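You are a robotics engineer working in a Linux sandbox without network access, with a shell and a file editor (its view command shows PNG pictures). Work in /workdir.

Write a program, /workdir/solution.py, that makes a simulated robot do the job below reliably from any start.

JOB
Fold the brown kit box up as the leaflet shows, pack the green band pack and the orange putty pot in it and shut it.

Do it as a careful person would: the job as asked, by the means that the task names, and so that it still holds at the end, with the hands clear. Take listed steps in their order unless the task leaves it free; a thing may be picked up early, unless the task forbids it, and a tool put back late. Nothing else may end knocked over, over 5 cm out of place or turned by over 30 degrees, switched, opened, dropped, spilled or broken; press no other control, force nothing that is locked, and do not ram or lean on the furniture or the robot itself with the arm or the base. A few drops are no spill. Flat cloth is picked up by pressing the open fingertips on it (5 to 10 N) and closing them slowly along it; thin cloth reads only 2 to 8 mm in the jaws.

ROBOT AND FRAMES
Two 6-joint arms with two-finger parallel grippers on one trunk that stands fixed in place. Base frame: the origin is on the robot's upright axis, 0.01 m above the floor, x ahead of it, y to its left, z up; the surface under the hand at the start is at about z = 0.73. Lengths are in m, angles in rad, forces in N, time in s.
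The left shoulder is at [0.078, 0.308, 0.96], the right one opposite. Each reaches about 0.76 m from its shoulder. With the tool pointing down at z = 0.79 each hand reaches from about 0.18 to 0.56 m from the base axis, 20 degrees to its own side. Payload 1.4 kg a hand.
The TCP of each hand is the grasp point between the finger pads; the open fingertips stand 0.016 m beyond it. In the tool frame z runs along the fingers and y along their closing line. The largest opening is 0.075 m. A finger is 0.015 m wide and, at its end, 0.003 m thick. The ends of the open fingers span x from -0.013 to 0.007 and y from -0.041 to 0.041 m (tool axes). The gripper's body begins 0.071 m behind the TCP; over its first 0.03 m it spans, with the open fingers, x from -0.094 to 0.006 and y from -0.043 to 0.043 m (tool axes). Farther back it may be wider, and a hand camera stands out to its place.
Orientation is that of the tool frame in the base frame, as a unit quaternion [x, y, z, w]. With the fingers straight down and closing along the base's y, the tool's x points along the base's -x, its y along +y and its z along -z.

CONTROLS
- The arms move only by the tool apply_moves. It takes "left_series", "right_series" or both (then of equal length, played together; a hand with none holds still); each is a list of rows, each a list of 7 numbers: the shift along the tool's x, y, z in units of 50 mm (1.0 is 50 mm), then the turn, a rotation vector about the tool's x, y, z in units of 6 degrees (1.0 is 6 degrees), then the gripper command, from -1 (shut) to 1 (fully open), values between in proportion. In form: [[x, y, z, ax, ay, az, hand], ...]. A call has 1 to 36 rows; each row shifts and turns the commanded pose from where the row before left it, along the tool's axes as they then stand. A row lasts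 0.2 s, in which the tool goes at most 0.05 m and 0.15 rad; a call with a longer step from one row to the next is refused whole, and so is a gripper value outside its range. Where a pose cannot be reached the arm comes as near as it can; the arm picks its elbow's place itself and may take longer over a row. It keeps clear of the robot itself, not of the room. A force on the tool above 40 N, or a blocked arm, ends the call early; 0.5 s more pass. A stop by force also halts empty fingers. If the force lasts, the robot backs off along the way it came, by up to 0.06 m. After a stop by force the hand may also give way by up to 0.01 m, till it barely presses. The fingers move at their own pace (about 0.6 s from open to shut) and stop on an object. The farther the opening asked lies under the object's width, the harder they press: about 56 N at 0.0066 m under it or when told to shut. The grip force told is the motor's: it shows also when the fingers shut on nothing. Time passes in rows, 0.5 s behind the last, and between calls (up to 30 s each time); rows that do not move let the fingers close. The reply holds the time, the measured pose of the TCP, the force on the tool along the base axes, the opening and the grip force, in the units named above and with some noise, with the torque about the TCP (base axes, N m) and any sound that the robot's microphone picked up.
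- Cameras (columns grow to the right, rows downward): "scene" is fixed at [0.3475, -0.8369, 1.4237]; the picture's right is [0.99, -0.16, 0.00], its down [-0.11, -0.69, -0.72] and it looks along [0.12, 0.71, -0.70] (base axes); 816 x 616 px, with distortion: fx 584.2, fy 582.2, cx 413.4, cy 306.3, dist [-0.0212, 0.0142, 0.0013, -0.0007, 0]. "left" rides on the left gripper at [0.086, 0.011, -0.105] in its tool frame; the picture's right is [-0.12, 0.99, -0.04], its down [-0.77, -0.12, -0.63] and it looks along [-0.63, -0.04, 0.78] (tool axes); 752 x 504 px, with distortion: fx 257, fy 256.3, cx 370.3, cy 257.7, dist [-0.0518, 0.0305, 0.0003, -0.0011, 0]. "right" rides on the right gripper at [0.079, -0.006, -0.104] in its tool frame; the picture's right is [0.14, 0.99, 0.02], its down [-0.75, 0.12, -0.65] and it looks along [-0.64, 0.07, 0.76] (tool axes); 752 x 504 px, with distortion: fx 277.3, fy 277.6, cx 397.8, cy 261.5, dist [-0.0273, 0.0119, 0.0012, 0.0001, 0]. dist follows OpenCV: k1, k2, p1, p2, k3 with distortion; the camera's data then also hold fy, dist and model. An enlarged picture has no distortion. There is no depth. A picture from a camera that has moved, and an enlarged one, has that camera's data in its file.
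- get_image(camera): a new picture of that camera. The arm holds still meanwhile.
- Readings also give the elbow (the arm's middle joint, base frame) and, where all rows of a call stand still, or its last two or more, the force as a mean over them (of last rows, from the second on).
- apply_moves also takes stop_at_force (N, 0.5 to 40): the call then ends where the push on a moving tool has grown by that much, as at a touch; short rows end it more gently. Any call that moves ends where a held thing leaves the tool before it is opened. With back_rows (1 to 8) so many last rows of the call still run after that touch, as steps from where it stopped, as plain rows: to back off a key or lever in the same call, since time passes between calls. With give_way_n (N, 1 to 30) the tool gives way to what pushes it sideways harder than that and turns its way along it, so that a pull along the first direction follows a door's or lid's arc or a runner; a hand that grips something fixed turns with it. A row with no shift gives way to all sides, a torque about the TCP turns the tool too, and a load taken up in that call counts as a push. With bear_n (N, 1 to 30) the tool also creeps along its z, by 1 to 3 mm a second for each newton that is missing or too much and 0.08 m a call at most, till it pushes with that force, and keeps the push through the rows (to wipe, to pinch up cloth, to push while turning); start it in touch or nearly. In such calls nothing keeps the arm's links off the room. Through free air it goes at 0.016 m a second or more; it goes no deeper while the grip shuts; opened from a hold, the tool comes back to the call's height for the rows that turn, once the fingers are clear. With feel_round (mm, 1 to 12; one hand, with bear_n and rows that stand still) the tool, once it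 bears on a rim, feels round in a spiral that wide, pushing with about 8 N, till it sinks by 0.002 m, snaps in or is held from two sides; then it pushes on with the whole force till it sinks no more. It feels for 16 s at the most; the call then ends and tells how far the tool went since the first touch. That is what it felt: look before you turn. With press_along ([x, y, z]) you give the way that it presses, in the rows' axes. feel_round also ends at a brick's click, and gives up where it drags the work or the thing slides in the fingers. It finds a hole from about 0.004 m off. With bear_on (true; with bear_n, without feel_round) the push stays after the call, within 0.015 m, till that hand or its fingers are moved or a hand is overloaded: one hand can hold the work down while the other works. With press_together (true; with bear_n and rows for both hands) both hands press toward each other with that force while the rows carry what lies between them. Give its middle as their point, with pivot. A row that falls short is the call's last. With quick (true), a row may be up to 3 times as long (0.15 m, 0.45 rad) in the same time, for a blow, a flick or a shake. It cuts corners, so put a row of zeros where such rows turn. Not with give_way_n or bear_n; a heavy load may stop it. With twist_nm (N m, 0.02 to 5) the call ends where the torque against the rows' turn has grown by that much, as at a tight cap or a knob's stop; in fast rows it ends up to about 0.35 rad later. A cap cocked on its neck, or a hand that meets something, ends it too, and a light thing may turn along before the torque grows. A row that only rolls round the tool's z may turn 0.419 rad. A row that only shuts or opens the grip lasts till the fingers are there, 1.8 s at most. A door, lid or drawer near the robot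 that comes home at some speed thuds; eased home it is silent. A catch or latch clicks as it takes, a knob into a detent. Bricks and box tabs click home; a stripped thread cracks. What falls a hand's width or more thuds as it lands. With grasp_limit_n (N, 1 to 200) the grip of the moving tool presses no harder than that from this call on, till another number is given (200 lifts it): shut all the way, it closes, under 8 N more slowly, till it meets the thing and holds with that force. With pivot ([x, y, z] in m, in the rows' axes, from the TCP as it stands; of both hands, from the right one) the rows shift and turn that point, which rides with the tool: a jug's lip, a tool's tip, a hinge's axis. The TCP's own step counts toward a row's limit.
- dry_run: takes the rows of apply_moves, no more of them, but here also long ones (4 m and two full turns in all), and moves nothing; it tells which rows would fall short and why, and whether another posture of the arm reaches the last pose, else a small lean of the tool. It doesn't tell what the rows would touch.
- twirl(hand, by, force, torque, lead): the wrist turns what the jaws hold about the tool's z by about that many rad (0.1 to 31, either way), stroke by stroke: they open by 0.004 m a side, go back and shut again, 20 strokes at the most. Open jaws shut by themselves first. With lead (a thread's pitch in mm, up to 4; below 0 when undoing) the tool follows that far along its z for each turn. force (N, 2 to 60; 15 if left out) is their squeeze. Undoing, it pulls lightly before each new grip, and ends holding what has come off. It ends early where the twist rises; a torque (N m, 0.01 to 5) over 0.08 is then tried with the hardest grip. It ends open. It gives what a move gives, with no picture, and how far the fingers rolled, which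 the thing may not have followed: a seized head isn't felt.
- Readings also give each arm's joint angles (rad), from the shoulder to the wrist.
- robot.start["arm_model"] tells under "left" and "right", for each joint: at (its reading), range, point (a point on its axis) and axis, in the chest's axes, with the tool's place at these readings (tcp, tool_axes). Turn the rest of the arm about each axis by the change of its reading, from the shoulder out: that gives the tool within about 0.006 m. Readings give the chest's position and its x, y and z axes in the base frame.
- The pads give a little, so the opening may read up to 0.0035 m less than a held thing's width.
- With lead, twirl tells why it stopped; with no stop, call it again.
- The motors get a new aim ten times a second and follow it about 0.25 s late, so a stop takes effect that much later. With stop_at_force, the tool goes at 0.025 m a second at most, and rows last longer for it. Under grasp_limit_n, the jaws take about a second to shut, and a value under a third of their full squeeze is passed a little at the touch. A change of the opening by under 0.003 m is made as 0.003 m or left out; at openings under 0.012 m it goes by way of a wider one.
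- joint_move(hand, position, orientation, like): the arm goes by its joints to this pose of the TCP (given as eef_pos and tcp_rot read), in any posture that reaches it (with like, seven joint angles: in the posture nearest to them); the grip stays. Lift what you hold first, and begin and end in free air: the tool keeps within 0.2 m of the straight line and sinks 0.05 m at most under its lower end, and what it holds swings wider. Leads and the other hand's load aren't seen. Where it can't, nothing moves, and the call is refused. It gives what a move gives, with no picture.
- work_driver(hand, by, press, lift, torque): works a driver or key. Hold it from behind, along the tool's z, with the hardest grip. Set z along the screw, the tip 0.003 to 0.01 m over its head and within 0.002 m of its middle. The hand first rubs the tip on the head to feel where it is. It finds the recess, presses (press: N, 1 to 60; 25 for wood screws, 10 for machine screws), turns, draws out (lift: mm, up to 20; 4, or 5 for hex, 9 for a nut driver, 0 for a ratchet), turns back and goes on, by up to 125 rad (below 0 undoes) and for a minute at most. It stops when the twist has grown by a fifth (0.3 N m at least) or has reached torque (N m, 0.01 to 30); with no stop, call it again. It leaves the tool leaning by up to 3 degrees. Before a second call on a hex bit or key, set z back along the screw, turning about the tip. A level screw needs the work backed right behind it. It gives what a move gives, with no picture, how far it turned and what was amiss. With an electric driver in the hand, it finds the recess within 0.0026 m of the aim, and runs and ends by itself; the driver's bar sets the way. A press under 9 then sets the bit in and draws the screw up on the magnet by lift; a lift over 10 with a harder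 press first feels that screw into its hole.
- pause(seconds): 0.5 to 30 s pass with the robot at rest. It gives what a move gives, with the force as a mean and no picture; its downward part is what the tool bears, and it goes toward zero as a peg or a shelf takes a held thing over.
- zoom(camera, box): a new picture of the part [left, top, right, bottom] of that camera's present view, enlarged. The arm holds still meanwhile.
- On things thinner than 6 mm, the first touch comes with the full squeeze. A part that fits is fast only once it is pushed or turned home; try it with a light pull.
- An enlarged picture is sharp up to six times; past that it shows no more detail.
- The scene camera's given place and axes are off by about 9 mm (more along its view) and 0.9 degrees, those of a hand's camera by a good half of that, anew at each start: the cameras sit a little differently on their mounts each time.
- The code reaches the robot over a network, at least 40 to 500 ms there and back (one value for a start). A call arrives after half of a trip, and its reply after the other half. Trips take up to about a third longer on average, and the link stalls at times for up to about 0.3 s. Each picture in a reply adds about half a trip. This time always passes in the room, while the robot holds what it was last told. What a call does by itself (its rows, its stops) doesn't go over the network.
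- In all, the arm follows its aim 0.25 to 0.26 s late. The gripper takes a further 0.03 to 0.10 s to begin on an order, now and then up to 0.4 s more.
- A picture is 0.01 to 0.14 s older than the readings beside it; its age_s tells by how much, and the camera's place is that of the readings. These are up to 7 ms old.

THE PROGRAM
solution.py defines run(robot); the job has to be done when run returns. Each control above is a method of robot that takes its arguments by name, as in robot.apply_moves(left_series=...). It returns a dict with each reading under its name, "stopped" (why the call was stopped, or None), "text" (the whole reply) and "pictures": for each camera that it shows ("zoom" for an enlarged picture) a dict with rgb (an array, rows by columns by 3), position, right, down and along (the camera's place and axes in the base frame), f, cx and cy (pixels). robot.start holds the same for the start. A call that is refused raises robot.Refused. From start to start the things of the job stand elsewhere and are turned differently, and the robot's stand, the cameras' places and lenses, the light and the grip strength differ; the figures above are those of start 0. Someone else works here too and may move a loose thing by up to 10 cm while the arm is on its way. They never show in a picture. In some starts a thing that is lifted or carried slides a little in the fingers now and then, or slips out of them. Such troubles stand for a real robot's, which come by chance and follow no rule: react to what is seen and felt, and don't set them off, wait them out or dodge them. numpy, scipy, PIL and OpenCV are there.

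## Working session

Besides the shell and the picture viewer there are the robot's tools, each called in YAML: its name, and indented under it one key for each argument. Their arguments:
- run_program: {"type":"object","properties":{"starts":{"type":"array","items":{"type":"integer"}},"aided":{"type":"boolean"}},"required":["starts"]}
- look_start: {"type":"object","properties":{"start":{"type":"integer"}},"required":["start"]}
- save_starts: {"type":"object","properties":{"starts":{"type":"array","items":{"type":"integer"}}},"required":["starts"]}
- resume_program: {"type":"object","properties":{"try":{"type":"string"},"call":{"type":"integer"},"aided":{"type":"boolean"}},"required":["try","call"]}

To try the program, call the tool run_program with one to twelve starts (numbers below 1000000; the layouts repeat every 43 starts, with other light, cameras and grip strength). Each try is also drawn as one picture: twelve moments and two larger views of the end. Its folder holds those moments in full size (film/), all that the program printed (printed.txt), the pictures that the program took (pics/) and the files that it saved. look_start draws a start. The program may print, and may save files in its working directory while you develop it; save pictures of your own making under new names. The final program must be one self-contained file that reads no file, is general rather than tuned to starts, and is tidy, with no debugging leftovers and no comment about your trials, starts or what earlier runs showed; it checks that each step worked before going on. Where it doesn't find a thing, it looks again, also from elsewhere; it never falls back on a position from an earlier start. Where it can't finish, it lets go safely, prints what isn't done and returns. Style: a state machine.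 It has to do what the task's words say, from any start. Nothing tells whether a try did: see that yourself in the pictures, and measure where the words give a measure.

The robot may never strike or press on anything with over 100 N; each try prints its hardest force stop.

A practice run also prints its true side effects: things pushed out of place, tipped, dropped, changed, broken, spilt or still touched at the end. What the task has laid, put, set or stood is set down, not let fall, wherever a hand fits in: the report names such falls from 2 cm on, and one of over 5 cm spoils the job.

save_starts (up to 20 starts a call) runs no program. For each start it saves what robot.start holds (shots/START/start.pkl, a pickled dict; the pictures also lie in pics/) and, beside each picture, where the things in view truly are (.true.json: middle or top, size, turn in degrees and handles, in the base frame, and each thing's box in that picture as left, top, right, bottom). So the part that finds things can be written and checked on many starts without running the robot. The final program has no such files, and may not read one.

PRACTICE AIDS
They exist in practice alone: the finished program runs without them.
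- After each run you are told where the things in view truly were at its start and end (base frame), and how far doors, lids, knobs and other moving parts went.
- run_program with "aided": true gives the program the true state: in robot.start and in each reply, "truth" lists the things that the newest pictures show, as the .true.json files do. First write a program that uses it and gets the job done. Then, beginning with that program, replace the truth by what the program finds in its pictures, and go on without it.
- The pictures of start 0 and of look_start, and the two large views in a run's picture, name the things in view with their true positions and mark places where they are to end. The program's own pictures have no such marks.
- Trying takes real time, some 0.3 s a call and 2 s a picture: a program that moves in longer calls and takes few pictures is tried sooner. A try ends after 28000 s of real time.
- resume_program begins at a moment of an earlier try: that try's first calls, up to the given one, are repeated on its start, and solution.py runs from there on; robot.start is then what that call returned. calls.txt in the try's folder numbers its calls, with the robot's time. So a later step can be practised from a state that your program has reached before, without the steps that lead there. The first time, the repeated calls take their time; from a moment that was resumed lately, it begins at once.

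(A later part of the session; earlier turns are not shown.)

View /workdir/runs/001_start0/z0.png

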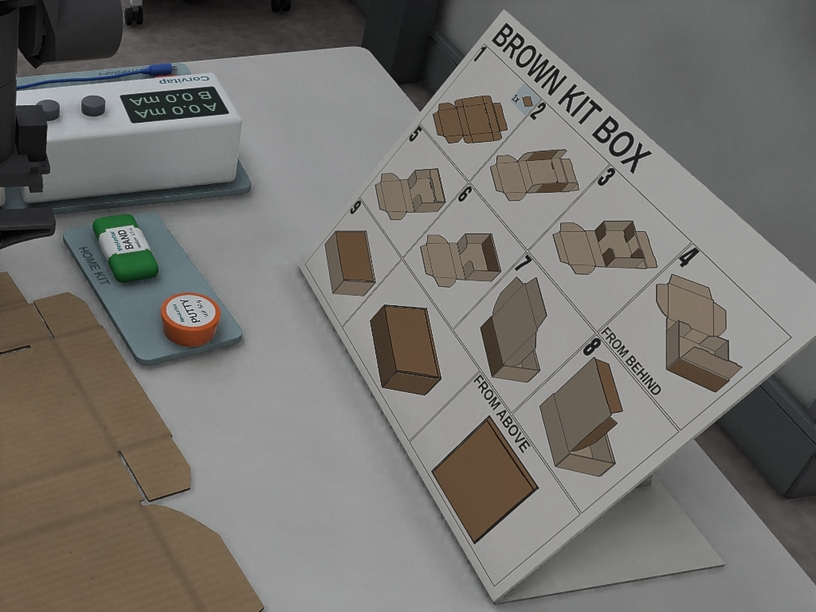

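View /workdir/runs/001_start0/z1.png

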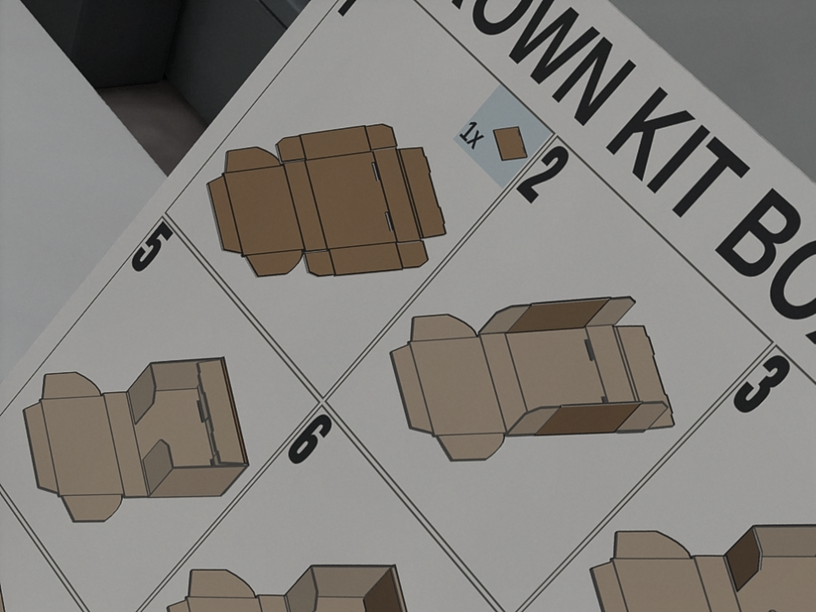

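View /workdir/runs/001_start0/z2.png

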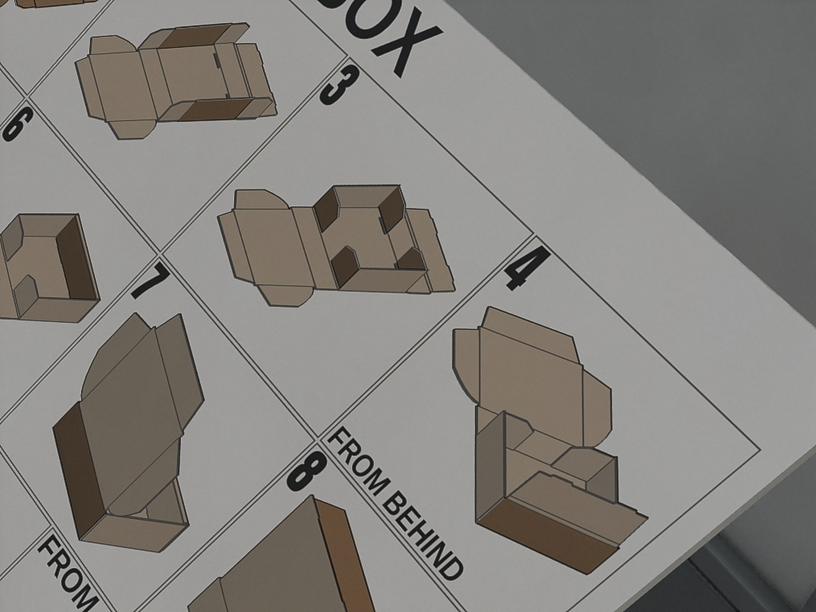

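View /workdir/runs/001_start0/z3.png

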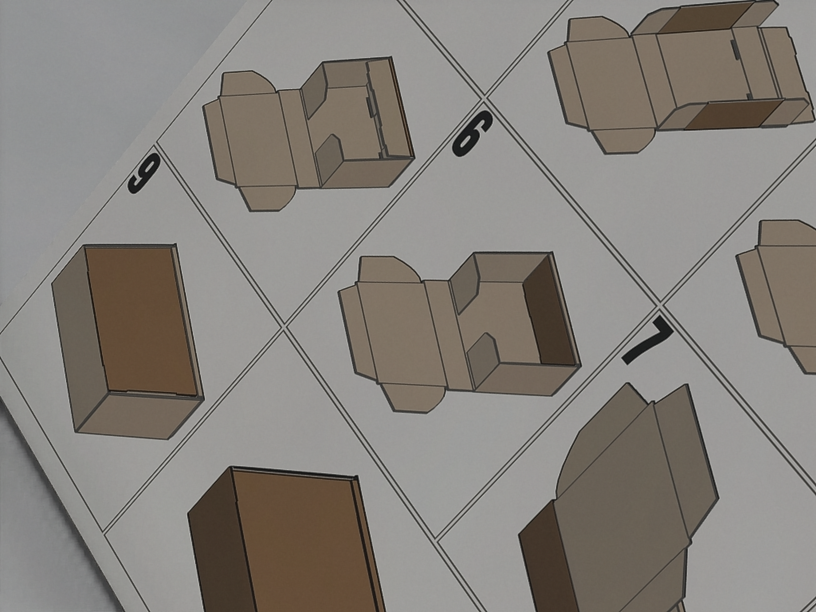

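View /workdir/runs/001_start0/z4.png

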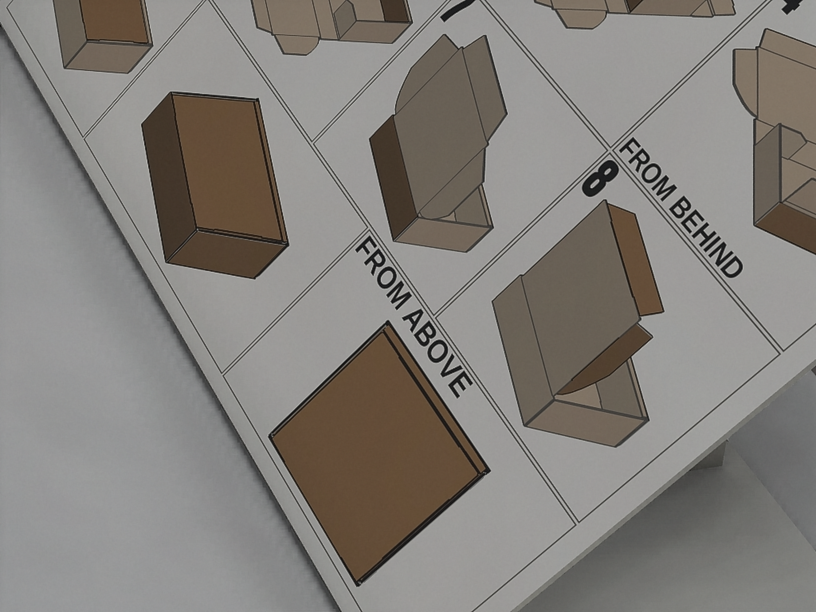

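View /workdir/runs/001_start0/z5.png

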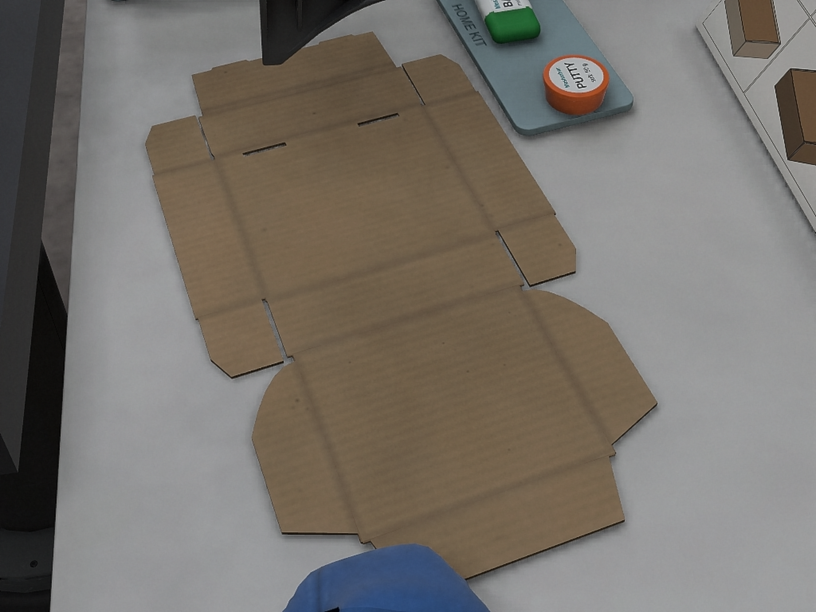

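View /workdir/tmp/m.png

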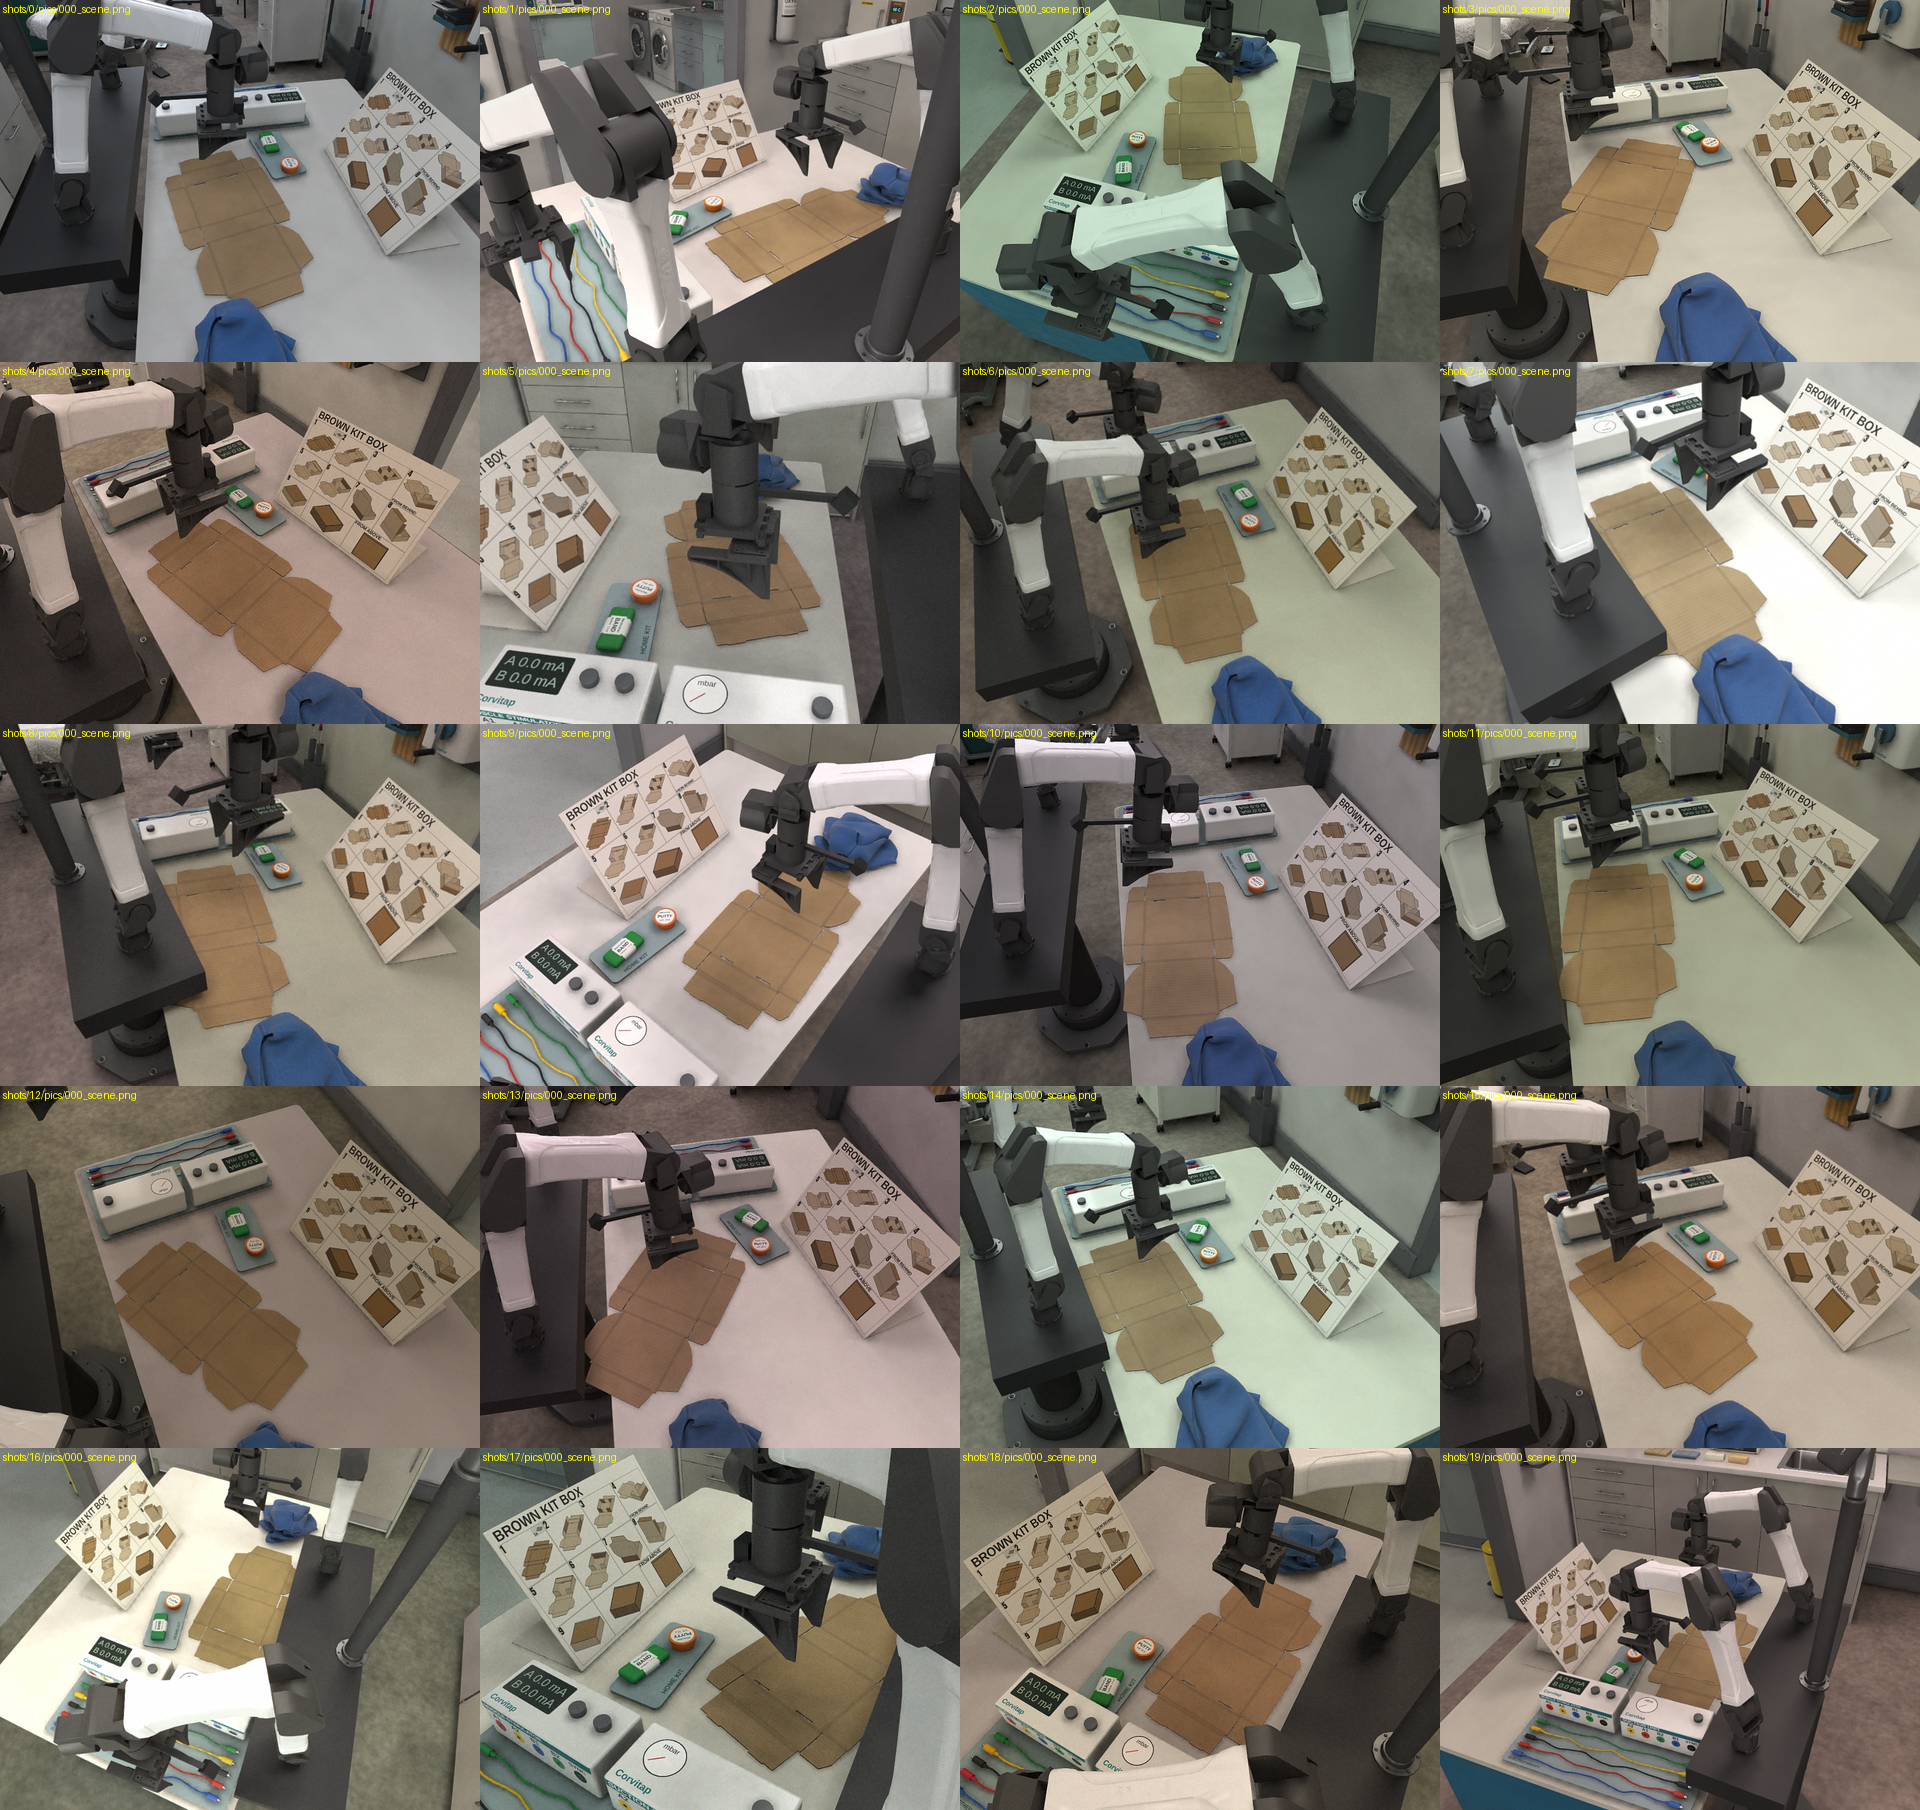

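```bash
cd /workdir; python3 - <<'EOF'
import json,pickle,numpy as np,collections
np.set_printoptions(precision=4,suppress=True)
G=collections.defaultdict(list);O={}
for s in range(20):
    T={}
    for c in ['scene','left','right']:
        d=json.load(open(f'shots/{s}/pics/000_{c}.true.json'))['things']
        for t in d: T[t['name']]=t
    B=T['brown kit box'];a=np.radians(B['yaw']-180);c=np.array(B['centre'])
    R=np.array([[np.cos(a),-np.sin(a),0],[np.sin(a),np.cos(a),0],[0,0,1]])
    for n,t in T.items():
        if 'pivot' in t:
            G[n].append(np.r_[R.T@(t['centre']-c),R.T@(t['pivot']-c),R.T@t['axis'],R.T@(t['handles'][0]-c) if 'handles' in t else [0,0,0]])
            O[n]=t
        elif n not in O: O[n]=t
for n,v in G.items():
    m=np.mean(v,0);print(n,len(v),'c',m[:3],'p',m[3:6],'ax',m[6:9].round(1),'h',m[9:],O[n]['shut_open'],O[n]['now'])
for n,t in O.items():
    if n not in G: print(t)
st=pickle.load(open('shots/0/start.pkl','rb'))
print({k:(v if k!='rgb' else v.shape) for k,v in st['pictures']['scene'].items()})
for s in range(20):
    st=pickle.load(open(f'shots/{s}/start.pkl','rb'))
    print(s,st['left_eef_pos'],st['right_eef_pos'],st['chest position'],[ (st['pictures'][c]['f'],st['pictures'][c]['rgb'].shape[:2]) for c in st['pictures']])
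EOF
```

```text
brown kit box right side 14 c [-0.1182 -0.      0.    ] p [-0.0914  0.      0.    ] ax [0. 1. 0.] h [0. 0. 0.] [90.0, 0.0] 0.0
brown kit box back wall 19 c [-0.0001 -0.1083  0.0001] p [-0.0001 -0.0816  0.    ] ax [-1.  0.  0.] h [0. 0. 0.] [90.0, 0.0] -0.0
brown kit box right back ear 15 c [-0.1181 -0.1075  0.0001] p [-0.1189 -0.0781  0.    ] ax [-1.  0.  0.] h [-0.1139 -0.1302  0.0001] [90.0, 0.0] 0.0
brown kit box front wall 13 c [0.0003 0.1082 0.    ] p [0.0001 0.0815 0.    ] ax [ 1. -0.  0.] h [0. 0. 0.] [90.0, 0.0] -0.0
brown kit box right front ear 11 c [-0.1178  0.1077  0.    ] p [-0.1187  0.078   0.    ] ax [ 1. -0.  0.] h [-0.1136  0.1303  0.    ] [90.0, 0.0] -0.0
brown kit box wall top 10 c [0.0001 0.1381 0.    ] p [0.0002 0.1345 0.    ] ax [1. 0. 0.] h [0. 0. 0.] [90.0, 0.0] -0.0
brown kit box right lid wing 11 c [-0.1078 -0.2143  0.0001] p [-0.0874 -0.2112  0.0001] ax [ 0.  1. -0.] h [-0.1244 -0.2268  0.0001] [90.0, 0.0] 0.0
brown kit box lid 13 c [ 0.     -0.211   0.0001] p [-0.0001 -0.1346  0.    ] ax [-1.  0.  0.] h [0. 0. 0.] [90.0, 0.0] 0.0
brown kit box inner wall 7 c [0.0001 0.1675 0.    ] p [0.0004 0.1414 0.    ] ax [1. 0. 0.] h [0.0001 0.1857 0.    ] [90.0, 0.0] -0.0
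brown kit box left back ear 8 c [ 0.118  -0.1074  0.    ] p [ 0.1188 -0.0781  0.    ] ax [-1. -0.  0.] h [ 0.1076 -0.13    0.    ] [90.0, 0.0] 0.0
brown kit box lid flap 4 c [-0.0007 -0.3094  0.    ] p [-0.0005 -0.2873  0.    ] ax [-1.  0.  0.] h [-0.0005 -0.3243  0.    ] [90.0, 0.0] 0.0
brown kit box left front ear 4 c [0.1184 0.1071 0.    ] p [0.1193 0.0779 0.    ] ax [ 1. -0.  0.] h [0.1083 0.1302 0.    ] [90.0, 0.0] -0.0
brown kit box left lid wing 4 c [ 0.1074 -0.2142  0.0003] p [ 0.0865 -0.2111  0.0003] ax [ 0. -1.  0.] h [ 0.1238 -0.227   0.0003] [90.0, 0.0] 0.0
brown kit box left side 3 c [0.1183 0.0005 0.    ] p [0.0916 0.0002 0.    ] ax [ 0. -1.  0.] h [0. 0. 0.] [90.0, 0.0] -0.0
{'name': 'brown kit box', 'centre': [0.387, -0.178, 0.732], 'size': [0.183, 0.163, 0.003], 'yaw': -168.0, 'tilt': 0, 'foot_top_z': [0.73, 0.733], 'box': [323, 71, 497, 246]}
{'name': 'green band pack', 'centre': [0.556, 0.026, 0.749], 'size': [0.1, 0.046, 0.018], 'yaw': 94.0, 'tilt': 0, 'foot_top_z': [0.74, 0.758], 'box': [530, 292, 567, 319]}
{'name': 'brown kit box inside', 'top': [0.388, -0.18, 0.733], 'size': [0.156, 0.126], 'yaw': -168.0}
{'name': 'orange putty pot', 'centre': [0.591, -0.101, 0.752], 'size': [0.056, 0.056, 0.024], 'yaw': 96.0, 'tilt': 0, 'foot_top_z': [0.74, 0.764], 'box': [425, 298, 456, 333]}
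{'name': 'blue lead', 'centre': [0.452, 0.393, 0.743], 'corners': [[0.659, 0.394, 0.747], [0.245, 0.39, 0.747], [0.245, 0.39, 0.747], [0.659, 0.394, 0.747]], 'top_z': 0.747, 'box': [698, 299, 782, 363]}
{'name': 'red lead', 'centre': [0.452, 0.361, 0.743], 'corners': [[0.659, 0.363, 0.747], [0.245, 0.359, 0.747], [0.245, 0.359, 0.747], [0.659, 0.363, 0.747]], 'top_z': 0.747, 'box': [748, 299, 763, 308]}
{'name': 'black lead', 'centre': [0.453, 0.33, 0.743], 'corners': [[0.66, 0.332, 0.747], [0.246, 0.328, 0.747], [0.246, 0.328, 0.747], [0.66, 0.332, 0.747]], 'top_z': 0.747}
{'name': 'blue plug', 'centre': [0.223, 0.39, 0.747], 'size': [0.014, 0.014, 0.048], 'yaw': 90.0, 'tilt': 90, 'foot_top_z': [0.74, 0.754]}
{'name': 'red plug', 'centre': [0.224, 0.359, 0.747], 'size': [0.014, 0.014, 0.048], 'yaw': -88.0, 'tilt': 90, 'foot_top_z': [0.74, 0.754]}
{'name': 'yellow lead', 'centre': [0.453, 0.299, 0.743], 'corners': [[0.66, 0.301, 0.747], [0.246, 0.297, 0.747], [0.246, 0.297, 0.747], [0.66, 0.301, 0.747]], 'top_z': 0.747}
{'name': 'black plug', 'centre': [0.24, 0.349, 0.762], 'size': [0.014, 0.014, 0.048], 'yaw': 87.0, 'tilt': 90, 'foot_top_z': [0.755, 0.77]}
{'name': 'yellow plug', 'centre': [0.239, 0.318, 0.762], 'size': [0.014, 0.014, 0.048], 'yaw': 87.0, 'tilt': 90, 'foot_top_z': [0.755, 0.77]}
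{'name': 'green plug', 'centre': [0.238, 0.288, 0.762], 'size': [0.014, 0.014, 0.048], 'yaw': 87.0, 'tilt': 90, 'foot_top_z': [0.755, 0.77]}
{'name': 'suction unit', 'centre': [0.333, 0.195, 0.804], 'size': [0.24, 0.11, 0.097], 'yaw': 178.0, 'tilt': 0, 'foot_top_z': [0.755, 0.852], 'box': [603, 71, 772, 319]}
{'name': 'blue shorts', 'centre': [0.452, -0.475, 0.781], 'corners': [[0.478, -0.351, 0.749], [0.323, -0.514, 0.752], [0.413, -0.616, 0.753], [0.578, -0.528, 0.757]], 'top_z': 0.868, 'own_corners': [[0.401, -0.47, 0.749], [0.417, -0.589, 0.749], [0.526, -0.593, 0.753], [0.54, -0.442, 0.751]], 'lies_open': 0.19, 'neck': [0.477, -0.552, 0.749], 'box': [25, 0, 335, 270]}
{'name': 'green lead', 'centre': [0.433, 0.221, 0.755], 'corners': [[0.638, 0.197, 0.759], [0.227, 0.245, 0.759], [0.227, 0.245, 0.759], [0.638, 0.197, 0.759]], 'top_z': 0.759}
{'name': 'muscle stimulator', 'centre': [0.548, 0.298, 0.801], 'size': [0.24, 0.11, 0.097], 'yaw': -175.0, 'tilt': 0, 'foot_top_z': [0.753, 0.85], 'box': [633, 234, 760, 382]}
{'position': array([ 0.3475, -0.8369,  1.4237]), 'right': array([ 0.9866, -0.163 ,  0.    ]), 'down': array([-0.1133, -0.6858, -0.7189]), 'along': array([ 0.1172,  0.7093, -0.6951]), 'f': 584.2, 'cx': 413.4, 'cy': 306.3, 'fy': 582.2, 'dist': array([-0.0212,  0.0142,  0.0013, -0.0007,  0.    ]), 'model': 'radial', 'age_s': 0.12, 'rgb': (616, 816, 3)}
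0 [0.3721, 0.4618, 0.9404] [0.3407, -0.1996, 0.9429] [-0.0001, 0.0002, 0.9599] [(584.2, (616, 816)), (277.3, (504, 752)), (257.0, (504, 752))]
1 [0.2902, 0.411, 0.9556] [0.3236, -0.2269, 0.9581] [0.0001, 0.0001, 0.9601] [(691.5, (616, 816)), (283.4, (504, 752)), (287.2, (504, 752))]
2 [0.378, 0.4416, 0.9448] [0.3841, -0.2744, 0.9445] [-0.0, 0.0001, 0.96] [(637.6, (616, 816)), (273.6, (504, 752)), (277.0, (504, 752))]
3 [0.3141, 0.1135, 0.9578] [0.3011, -0.1446, 0.9789] [-0.0002, -0.0001, 0.96] [(640.7, (616, 816)), (264.3, (504, 752)), (270.3, (504, 752))]
4 [0.2891, 0.4127, 0.9774] [0.3333, -0.2114, 0.9799] [0.0001, 0.0, 0.9599] [(621.6, (616, 816)), (256.9, (504, 752)), (314.3, (504, 752))]
5 [0.3496, 0.1841, 0.9609] [0.4003, -0.3022, 0.9603] [-0.0002, -0.0, 0.96] [(697.0, (616, 816)), (330.0, (504, 752)), (308.8, (504, 752))]
6 [0.32, 0.098, 0.9551] [0.3205, -0.23, 0.9549] [0.0, -0.0001, 0.96] [(790.2, (616, 816)), (277.5, (504, 752)), (306.2, (504, 752))]
7 [0.2934, 0.4069, 0.9907] [0.3087, -0.2991, 0.9906] [-0.0001, -0.0, 0.9598] [(691.9, (616, 816)), (297.9, (504, 752)), (279.2, (504, 752))]
8 [0.2988, 0.3938, 0.9537] [0.2837, -0.2755, 1.0278] [0.0, 0.0002, 0.96] [(587.4, (616, 816)), (327.6, (504, 752)), (257.0, (504, 752))]
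9 [0.2947, 0.4029, 0.9558] [0.3256, -0.2241, 0.9574] [-0.0, 0.0003, 0.96] [(806.0, (616, 816)), (327.2, (504, 752)), (313.1, (504, 752))]
10 [0.2937, 0.4042, 0.9536] [0.3283, -0.2233, 0.9855] [-0.0002, 0.0001, 0.96] [(610.6, (616, 816)), (258.7, (504, 752)), (313.7, (504, 752))]
11 [0.3239, 0.0808, 0.955] [0.2997, -0.1476, 0.9928] [-0.0, -0.0002, 0.9601] [(604.7, (616, 816)), (315.0, (504, 752)), (258.6, (504, 752))]
12 [0.263, 0.4571, 1.0223] [0.2568, -0.4627, 0.995] [0.0, -0.0001, 0.9599] [(697.1, (616, 816)), (255.6, (504, 752)), (255.5, (504, 752))]
13 [0.2846, 0.4239, 0.9896] [0.346, -0.1909, 0.9516] [-0.0, -0.0001, 0.96] [(665.6, (616, 816)), (313.9, (504, 752)), (267.1, (504, 752))]
14 [0.3044, 0.379, 0.9563] [0.299, -0.2582, 0.9591] [-0.0001, 0.0001, 0.96] [(814.1, (616, 816)), (307.9, (504, 752)), (288.4, (504, 752))]
15 [0.3228, 0.0919, 0.9489] [0.3637, -0.1534, 0.9494] [0.0001, 0.0001, 0.9599] [(647.8, (616, 816)), (299.6, (504, 752)), (301.4, (504, 752))]
16 [0.2804, 0.4283, 1.0023] [0.3079, -0.3018, 1.0019] [0.0001, -0.0, 0.9599] [(563.6, (616, 816)), (318.8, (504, 752)), (272.2, (504, 752))]
17 [0.2612, 0.0861, 1.0045] [0.3661, -0.2444, 0.956] [-0.0001, -0.0001, 0.96] [(790.2, (616, 816)), (290.3, (504, 752)), (253.7, (504, 752))]
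18 [0.2677, 0.4516, 0.9927] [0.3009, -0.1406, 1.0103] [-0.0001, 0.0001, 0.9601] [(790.2, (616, 816)), (292.3, (504, 752)), (293.2, (504, 752))]
19 [0.3597, 0.1669, 0.9554] [0.4001, -0.2984, 0.9566] [0.0, -0.0001, 0.96] [(830.5, (616, 816)), (287.5, (504, 752)), (330.8, (504, 752))]
```

View /workdir/runs/001_start0/film.png

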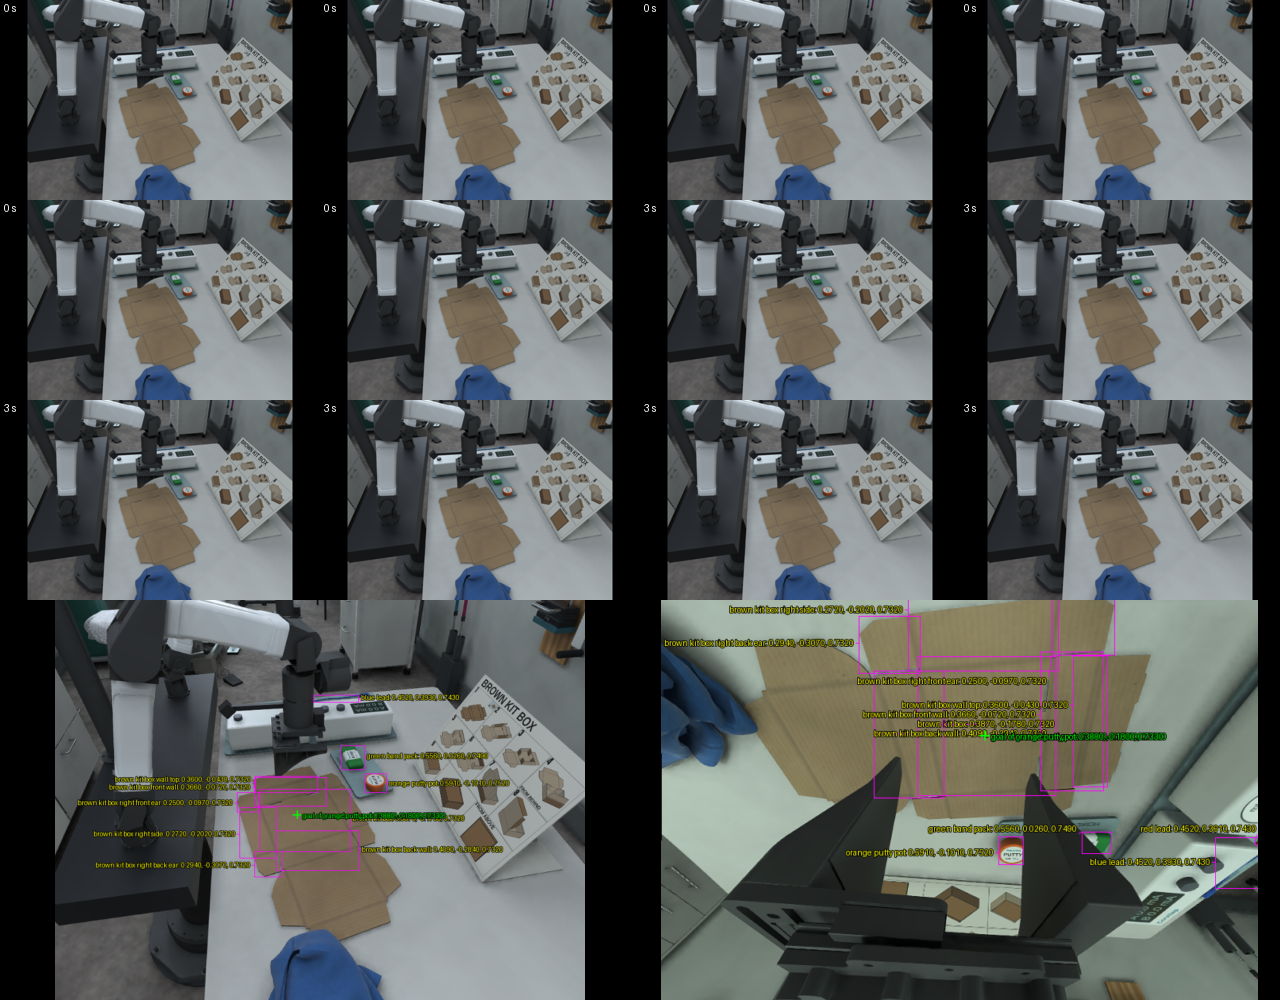

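```bash
cd /workdir; cat > solution.py <<'EOF'
import numpy as np, pickle, time
from scipy.spatial.transform import Rotation as Rot
np.set_printoptions(precision=4,suppress=True)
def pose(r,h): return np.array(r[h+'_eef_pos']),Rot.from_quat(r[h+'_tcp_rot'])
def run(robot):
    st=robot.start; cam=st['pictures']['scene']
    S={'p':pose(st,'right')[0],'R':pose(st,'right')[1]}
    def go(p,R,g=1,v=.03):
        p=np.array(p);dr=(S['R'].inv()*R).as_rotvec()
        n=int(max(np.linalg.norm(p-S['p'])/v,np.linalg.norm(dr)/.14))+1
        rows=[]
        for i in range(n):
            Ri=S['R']*Rot.from_rotvec(dr*i/n)
            rows.append([*(Ri.inv().apply((p-S['p'])/n)/.05),*(dr/n/np.radians(6)),g])
        t=time.time()
        r=robot.apply_moves(right_series=[[float(x) for x in w] for w in rows])
        S['p']=p;S['R']=R
        pp,RR=pose(r,'right')
        print(n,round(time.time()-t,2),r['time_s'],'err',pp-p,np.degrees((RR*R.inv()).as_rotvec()),r['right_ft_force'],r['right_joint angles'],r['stopped'],list(r['pictures']))
        return r
    def zoom(p,w=80):
        d=np.array(p)-cam['position'];z=d@cam['along'];u=cam['cx']+cam['f']*(d@cam['right'])/z;v=cam['cy']+cam['f']*(d@cam['down'])/z
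        t=time.time()
        r=robot.zoom(camera='scene',box=[int(u-w),int(v-w*.755),int(u+w),int(v+w*.755)])
        print('zoom',time.time()-t,list(r))
    D=Rot.from_quat([0,1,0,0])
    rz=lambda a:Rot.from_euler('z',a,degrees=True)
    rx=lambda a:Rot.from_euler('x',a,degrees=True)
    r=go([.36,-.3,.9],D);print(r['text'],list(r))
    for i in range(3): go([.36,-.3,.9],D)
    for i in range(5): go([.36+.002*(i+1),-.3,.9],D)
    for i in range(5): go([.37,-.3,.9+.002*(i+1)],D)
    for i in range(5): go([.37,-.3+.002*(i+1),.91],D)
    for a,g in [(0,1),(90,1),(90,-1),(-90,-1),(-90,1)]:
        R=rx(-42)*rz(a)*D
        go([.40,-.3,.88],R,g);go([.40,-.3,.88],R,g)
        zoom(np.array([.40,-.3,.88])+R.apply([-.02,0,-.06]),100)
        if a==90: 
            r=robot.get_image(camera='right');print({k:v for k,v in r['pictures']['right'].items() if k!='rgb'})
    print(robot.dry_run(right_series=[[0,0,-4,0,0,0,1],[0,0,-10,0,0,0,1]]))
EOF
```

```text
(no output)
```

run_program:
  starts: [0]
  aided: true

```text
start 0: the program ran to its end; ended at 37 s after 37 calls; force stops 0; side effects: none; picture: runs/003_start0/film.png
truly, at the start (base frame, m): brown kit box middle [0.387, -0.178, 0.732], turned -168.0 degrees; green band pack middle [0.556, 0.026, 0.749], turned 94.0 degrees; brown kit box inside top [0.388, -0.18, 0.733], turned -168.0 degrees; orange putty pot middle [0.591, -0.101, 0.752], turned 96.0 degrees; blue lead middle [0.452, 0.393, 0.743]; brown kit box right side middle [0.272, -0.202, 0.732], turned to -0.0 degrees (shut 90.0, open 0.0); red lead middle [0.452, 0.361, 0.743]; brown kit box back wall middle [0.409, -0.284, 0.732], turned to 0.0 degrees (shut 90.0, open 0.0); brown kit box right back ear middle [0.294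, -0.307, 0.732], turned to -0.0 degrees (shut 90.0, open 0.0); black lead middle [0.453, 0.33, 0.743]; brown kit box front wall middle [0.366, -0.072, 0.732], turned to 0.1 degrees (shut 90.0, open 0.0); brown kit box right front ear middle [0.25, -0.097, 0.732], turned to 0.1 degrees (shut 90.0, open 0.0); blue plug middle [0.223, 0.39, 0.747], turned 90.0 degrees; red plug middle [0.224, 0.359, 0.747], turned -88.0 degrees; yellow lead middle [0.453, 0.299, 0.743]; brown kit box wall top middle [0.36, -0.043, 0.732], turned to 0.0 degrees (shut 90.0, open 0.0)
truly, at the end (base frame, m): brown kit box middle [0.387, -0.178, 0.732], turned -168.0 degrees; green band pack middle [0.556, 0.026, 0.749], turned 94.0 degrees; brown kit box inside top [0.388, -0.18, 0.733], turned -168.0 degrees; orange putty pot middle [0.591, -0.101, 0.752], turned 96.0 degrees; brown kit box back wall middle [0.409, -0.284, 0.732], turned to 0.0 degrees (shut 90.0, open 0.0); brown kit box lid middle [0.43, -0.385, 0.732], turned to 0.4 degrees (shut 90.0, open 0.0); brown kit box right back ear middle [0.294, -0.307, 0.732], turned to -0.0 degrees (shut 90.0, open 0.0); brown kit box right lid wing middle [0.326, -0.41, 0.732], turned to -0.0 degrees (shut 90.0, open 0.0); brown kit box left back ear middle [0.525, -0.26, 0.732], turned to -0.0 degrees (shut 90.0, open 0.0); brown kit box left lid wing middle [0.536, -0.367, 0.732], turned to -0.0 degrees (shut 90.0, open 0.0); brown kit box right side middle [0.272, -0.202, 0.732], turned to -0.0 degrees (shut 90.0, open 0.0); blue lead middle [0.452, 0.393, 0.743]; brown kit box left side middle [0.503, -0.154, 0.732], turned to -0.0 degrees (shut 90.0, open 0.0); red lead middle [0.452, 0.361, 0.743]; brown kit box lid flap middle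 [0.45, -0.482, 0.733], turned to 0.1 degrees (shut 90.0, open 0.0); black lead middle [0.453, 0.33, 0.743]
truly, parts that move: brown kit box right side turns from 90 (shut) to 0 (open) degrees: -0 at the start, -0 to -0 on the way, -0 at the end; brown kit box back wall turns from 90 (shut) to 0 (open) degrees: 0 at the start, 0 to 0 on the way, 0 at the end; brown kit box right back ear turns from 90 (shut) to 0 (open) degrees: -0 at the start, -0 to -0 on the way, -0 at the end; brown kit box front wall turns from 90 (shut) to 0 (open) degrees: 0.1 at the start, 0.1 to 0.1 on the way, 0.1 at the end; brown kit box right front ear turns from 90 (shut) to 0 (open) degrees: 0.1 at the start, 0.1 to 0.1 on the way, 0.1 at the end; brown kit box wall top turns from 90 (shut) to 0 (open) degrees: 0 at the start, 0 to 0 on the way, 0 at the end; brown kit box lid turns from 90 (shut) to 0 (open) degrees: 0.4 at the start, 0.4 to 0.4 on the way, 0.4 at the end; brown kit box right lid wing turns from 90 (shut) to 0 (open) degrees: -0 at the start, -0 to -0 on the way, -0 at the end
, 0.056, 0.024], 'yaw': 96.0, 'tilt': 0, 'foot_top_z': [0.74, 0.764]}, {'name': 'brown kit box back wall', 'centre': [0.409, -0.284, 0.732], 'moves': 'turns', 'axis': [-0.98, -0.2, 0.0], 'pivot': [0.404, -0.258, 0.732], 'now': 0.0, 'shut_open': [90.0, 0.0]}, {'name': 'brown kit box lid', 'centre': [0.43, -0.385, 0.732], 'moves': 'turns', 'axis': [-0.98, -0.2, 0.0], 'pivot': [0.415, -0.31, 0.732], 'now': 0.4, 'shut_open': [90.0, 0.0]}, {'name': 'brown kit box right back ear', 'centre': [0.294, -0.307, 0.732], 'handles': [[0.302, -0.329, 0.732]], 'moves': 'turns', 'axis': [-0.98, -0.2, 0.0], 'pivot': [0.287, -0.279, 0.732], 'now': -0.0, 'shut_open': [90.0, 0.0]}, {'name': 'brown kit box right lid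 wing', 'centre': [0.326, -0.41, 0.732], 'handles': [[0.312, -0.426, 0.732]], 'moves': 'turns', 'axis': [-0.2, 0.98, -0.01], 'pivot': [0.345, -0.403, 0.732], 'now': -0.0, 'shut_open': [90.0, 0.0]}, {'name': 'brown kit box left back ear', 'centre': [0.525, -0.26, 0.732], 'handles': [[0.519, -0.284, 0.732]], 'moves': 'turns', 'axis': [-0.98, -0.2, 0.0], 'pivot': [0.52, -0.231, 0.732], 'now': -0.0, 'shut_open': [90.0, 0.0]}, {'name': 'brown kit box left lid wing', 'centre': [0.536, -0.367, 0.732], 'handles': [[0.555, -0.376, 0.732]], 'moves': 'turns', 'axis': [0.2, -0.98, 0.01], 'pivot': [0.515, -0.368, 0.732], 'now': -0.0, 'shut_open': [90.0, 0.0]}, {'name': 'brown kit box right side', 'centre': [0.272, -0.202, 0.732], 'moves': 'turns', 'axis': [-0.2, 0.98, 0.0], 'pivot': [0.298, -0.197, 0.732], 'now': -0.0, 'shut_open': [90.0, 0.0]}, {'name': 'blue lead', 'centre': [0.452, 0.393, 0.743], 'corners': [[0.659, 0.394, 0.747], [0.245, 0.39, 0.747], [0.245, 0.39, 0.747], [0.659, 0.394, 0.747]], 'top_z': 0.747}, {'name': 'brown kit box left side', 'centre': [0.503, -0.154, 0.732], 'moves': 'turns', 'axis': [0.2, -0.98, 0.0], 'pivot': [0.477, -0.16, 0.732], 'now': -0.0, 'shut_open': [90.0, 0.0]}, {'name': 'red lead', 'centre': [0.452, 0.361, 0.743], 'corners': [[0.659, 0.363, 0.747], [0.245, 0.359, 0.747], [0.245, 0.359, 0.747], [0.659, 0.363, 0.747]], 'top_z': 0.747}, {'name': 'brown kit box lid flap', 'centre': [0.45, -0.482, 0.733], 'handles': [[0.453, -0.496, 0.733]], 'moves': 'turns', 'axis': [-0.98, -0.2, 0.0], 'pivot': [0.446, -0.46, 0.733], 'now': 0.1, 'shut_open': [90.0, 0.0]}, {'name': 'black lead', 'centre': [0.453, 0.33, 0.743], 'corners': [[0.66, 0.332, 0.747], [0.246, 0.328, 0.747], [0.246, 0.328, 0.747], [0.66, 0.332, 0.747]], 'top_z': 0.747}], 'pictures': {}}
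```

```bash
cd /workdir; head -c 5500 runs/002_start0/printed.txt; ls runs/002_start0/pics; python3 montage.py tmp/m.png 3 660 $(ls runs/002_start0/pics/*.png | grep -v 000_)
```

```text
head: cannot open 'runs/002_start0/printed.txt' for reading: No such file or directory
ls: cannot access 'runs/002_start0/pics': No such file or directory
ls: cannot access 'runs/002_start0/pics/*.png': No such file or directory
Traceback (most recent call last):
  File "/workdir/montage.py", line 14, in <module>
    montage(sys.argv[4:],sys.argv[1],int(sys.argv[2]),int(sys.argv[3]))
    ~~~~~~~^^^^^^^^^^^^^^^^^^^^^^^^^^^^^^^^^^^^^^^^^^^^^^^^^^^^^^^^^^^^
  File "/workdir/montage.py", line 5, in montage
    h=int(w*ims[0].height/ims[0].width)
            ~~~^^^
IndexError: list index out of range
```

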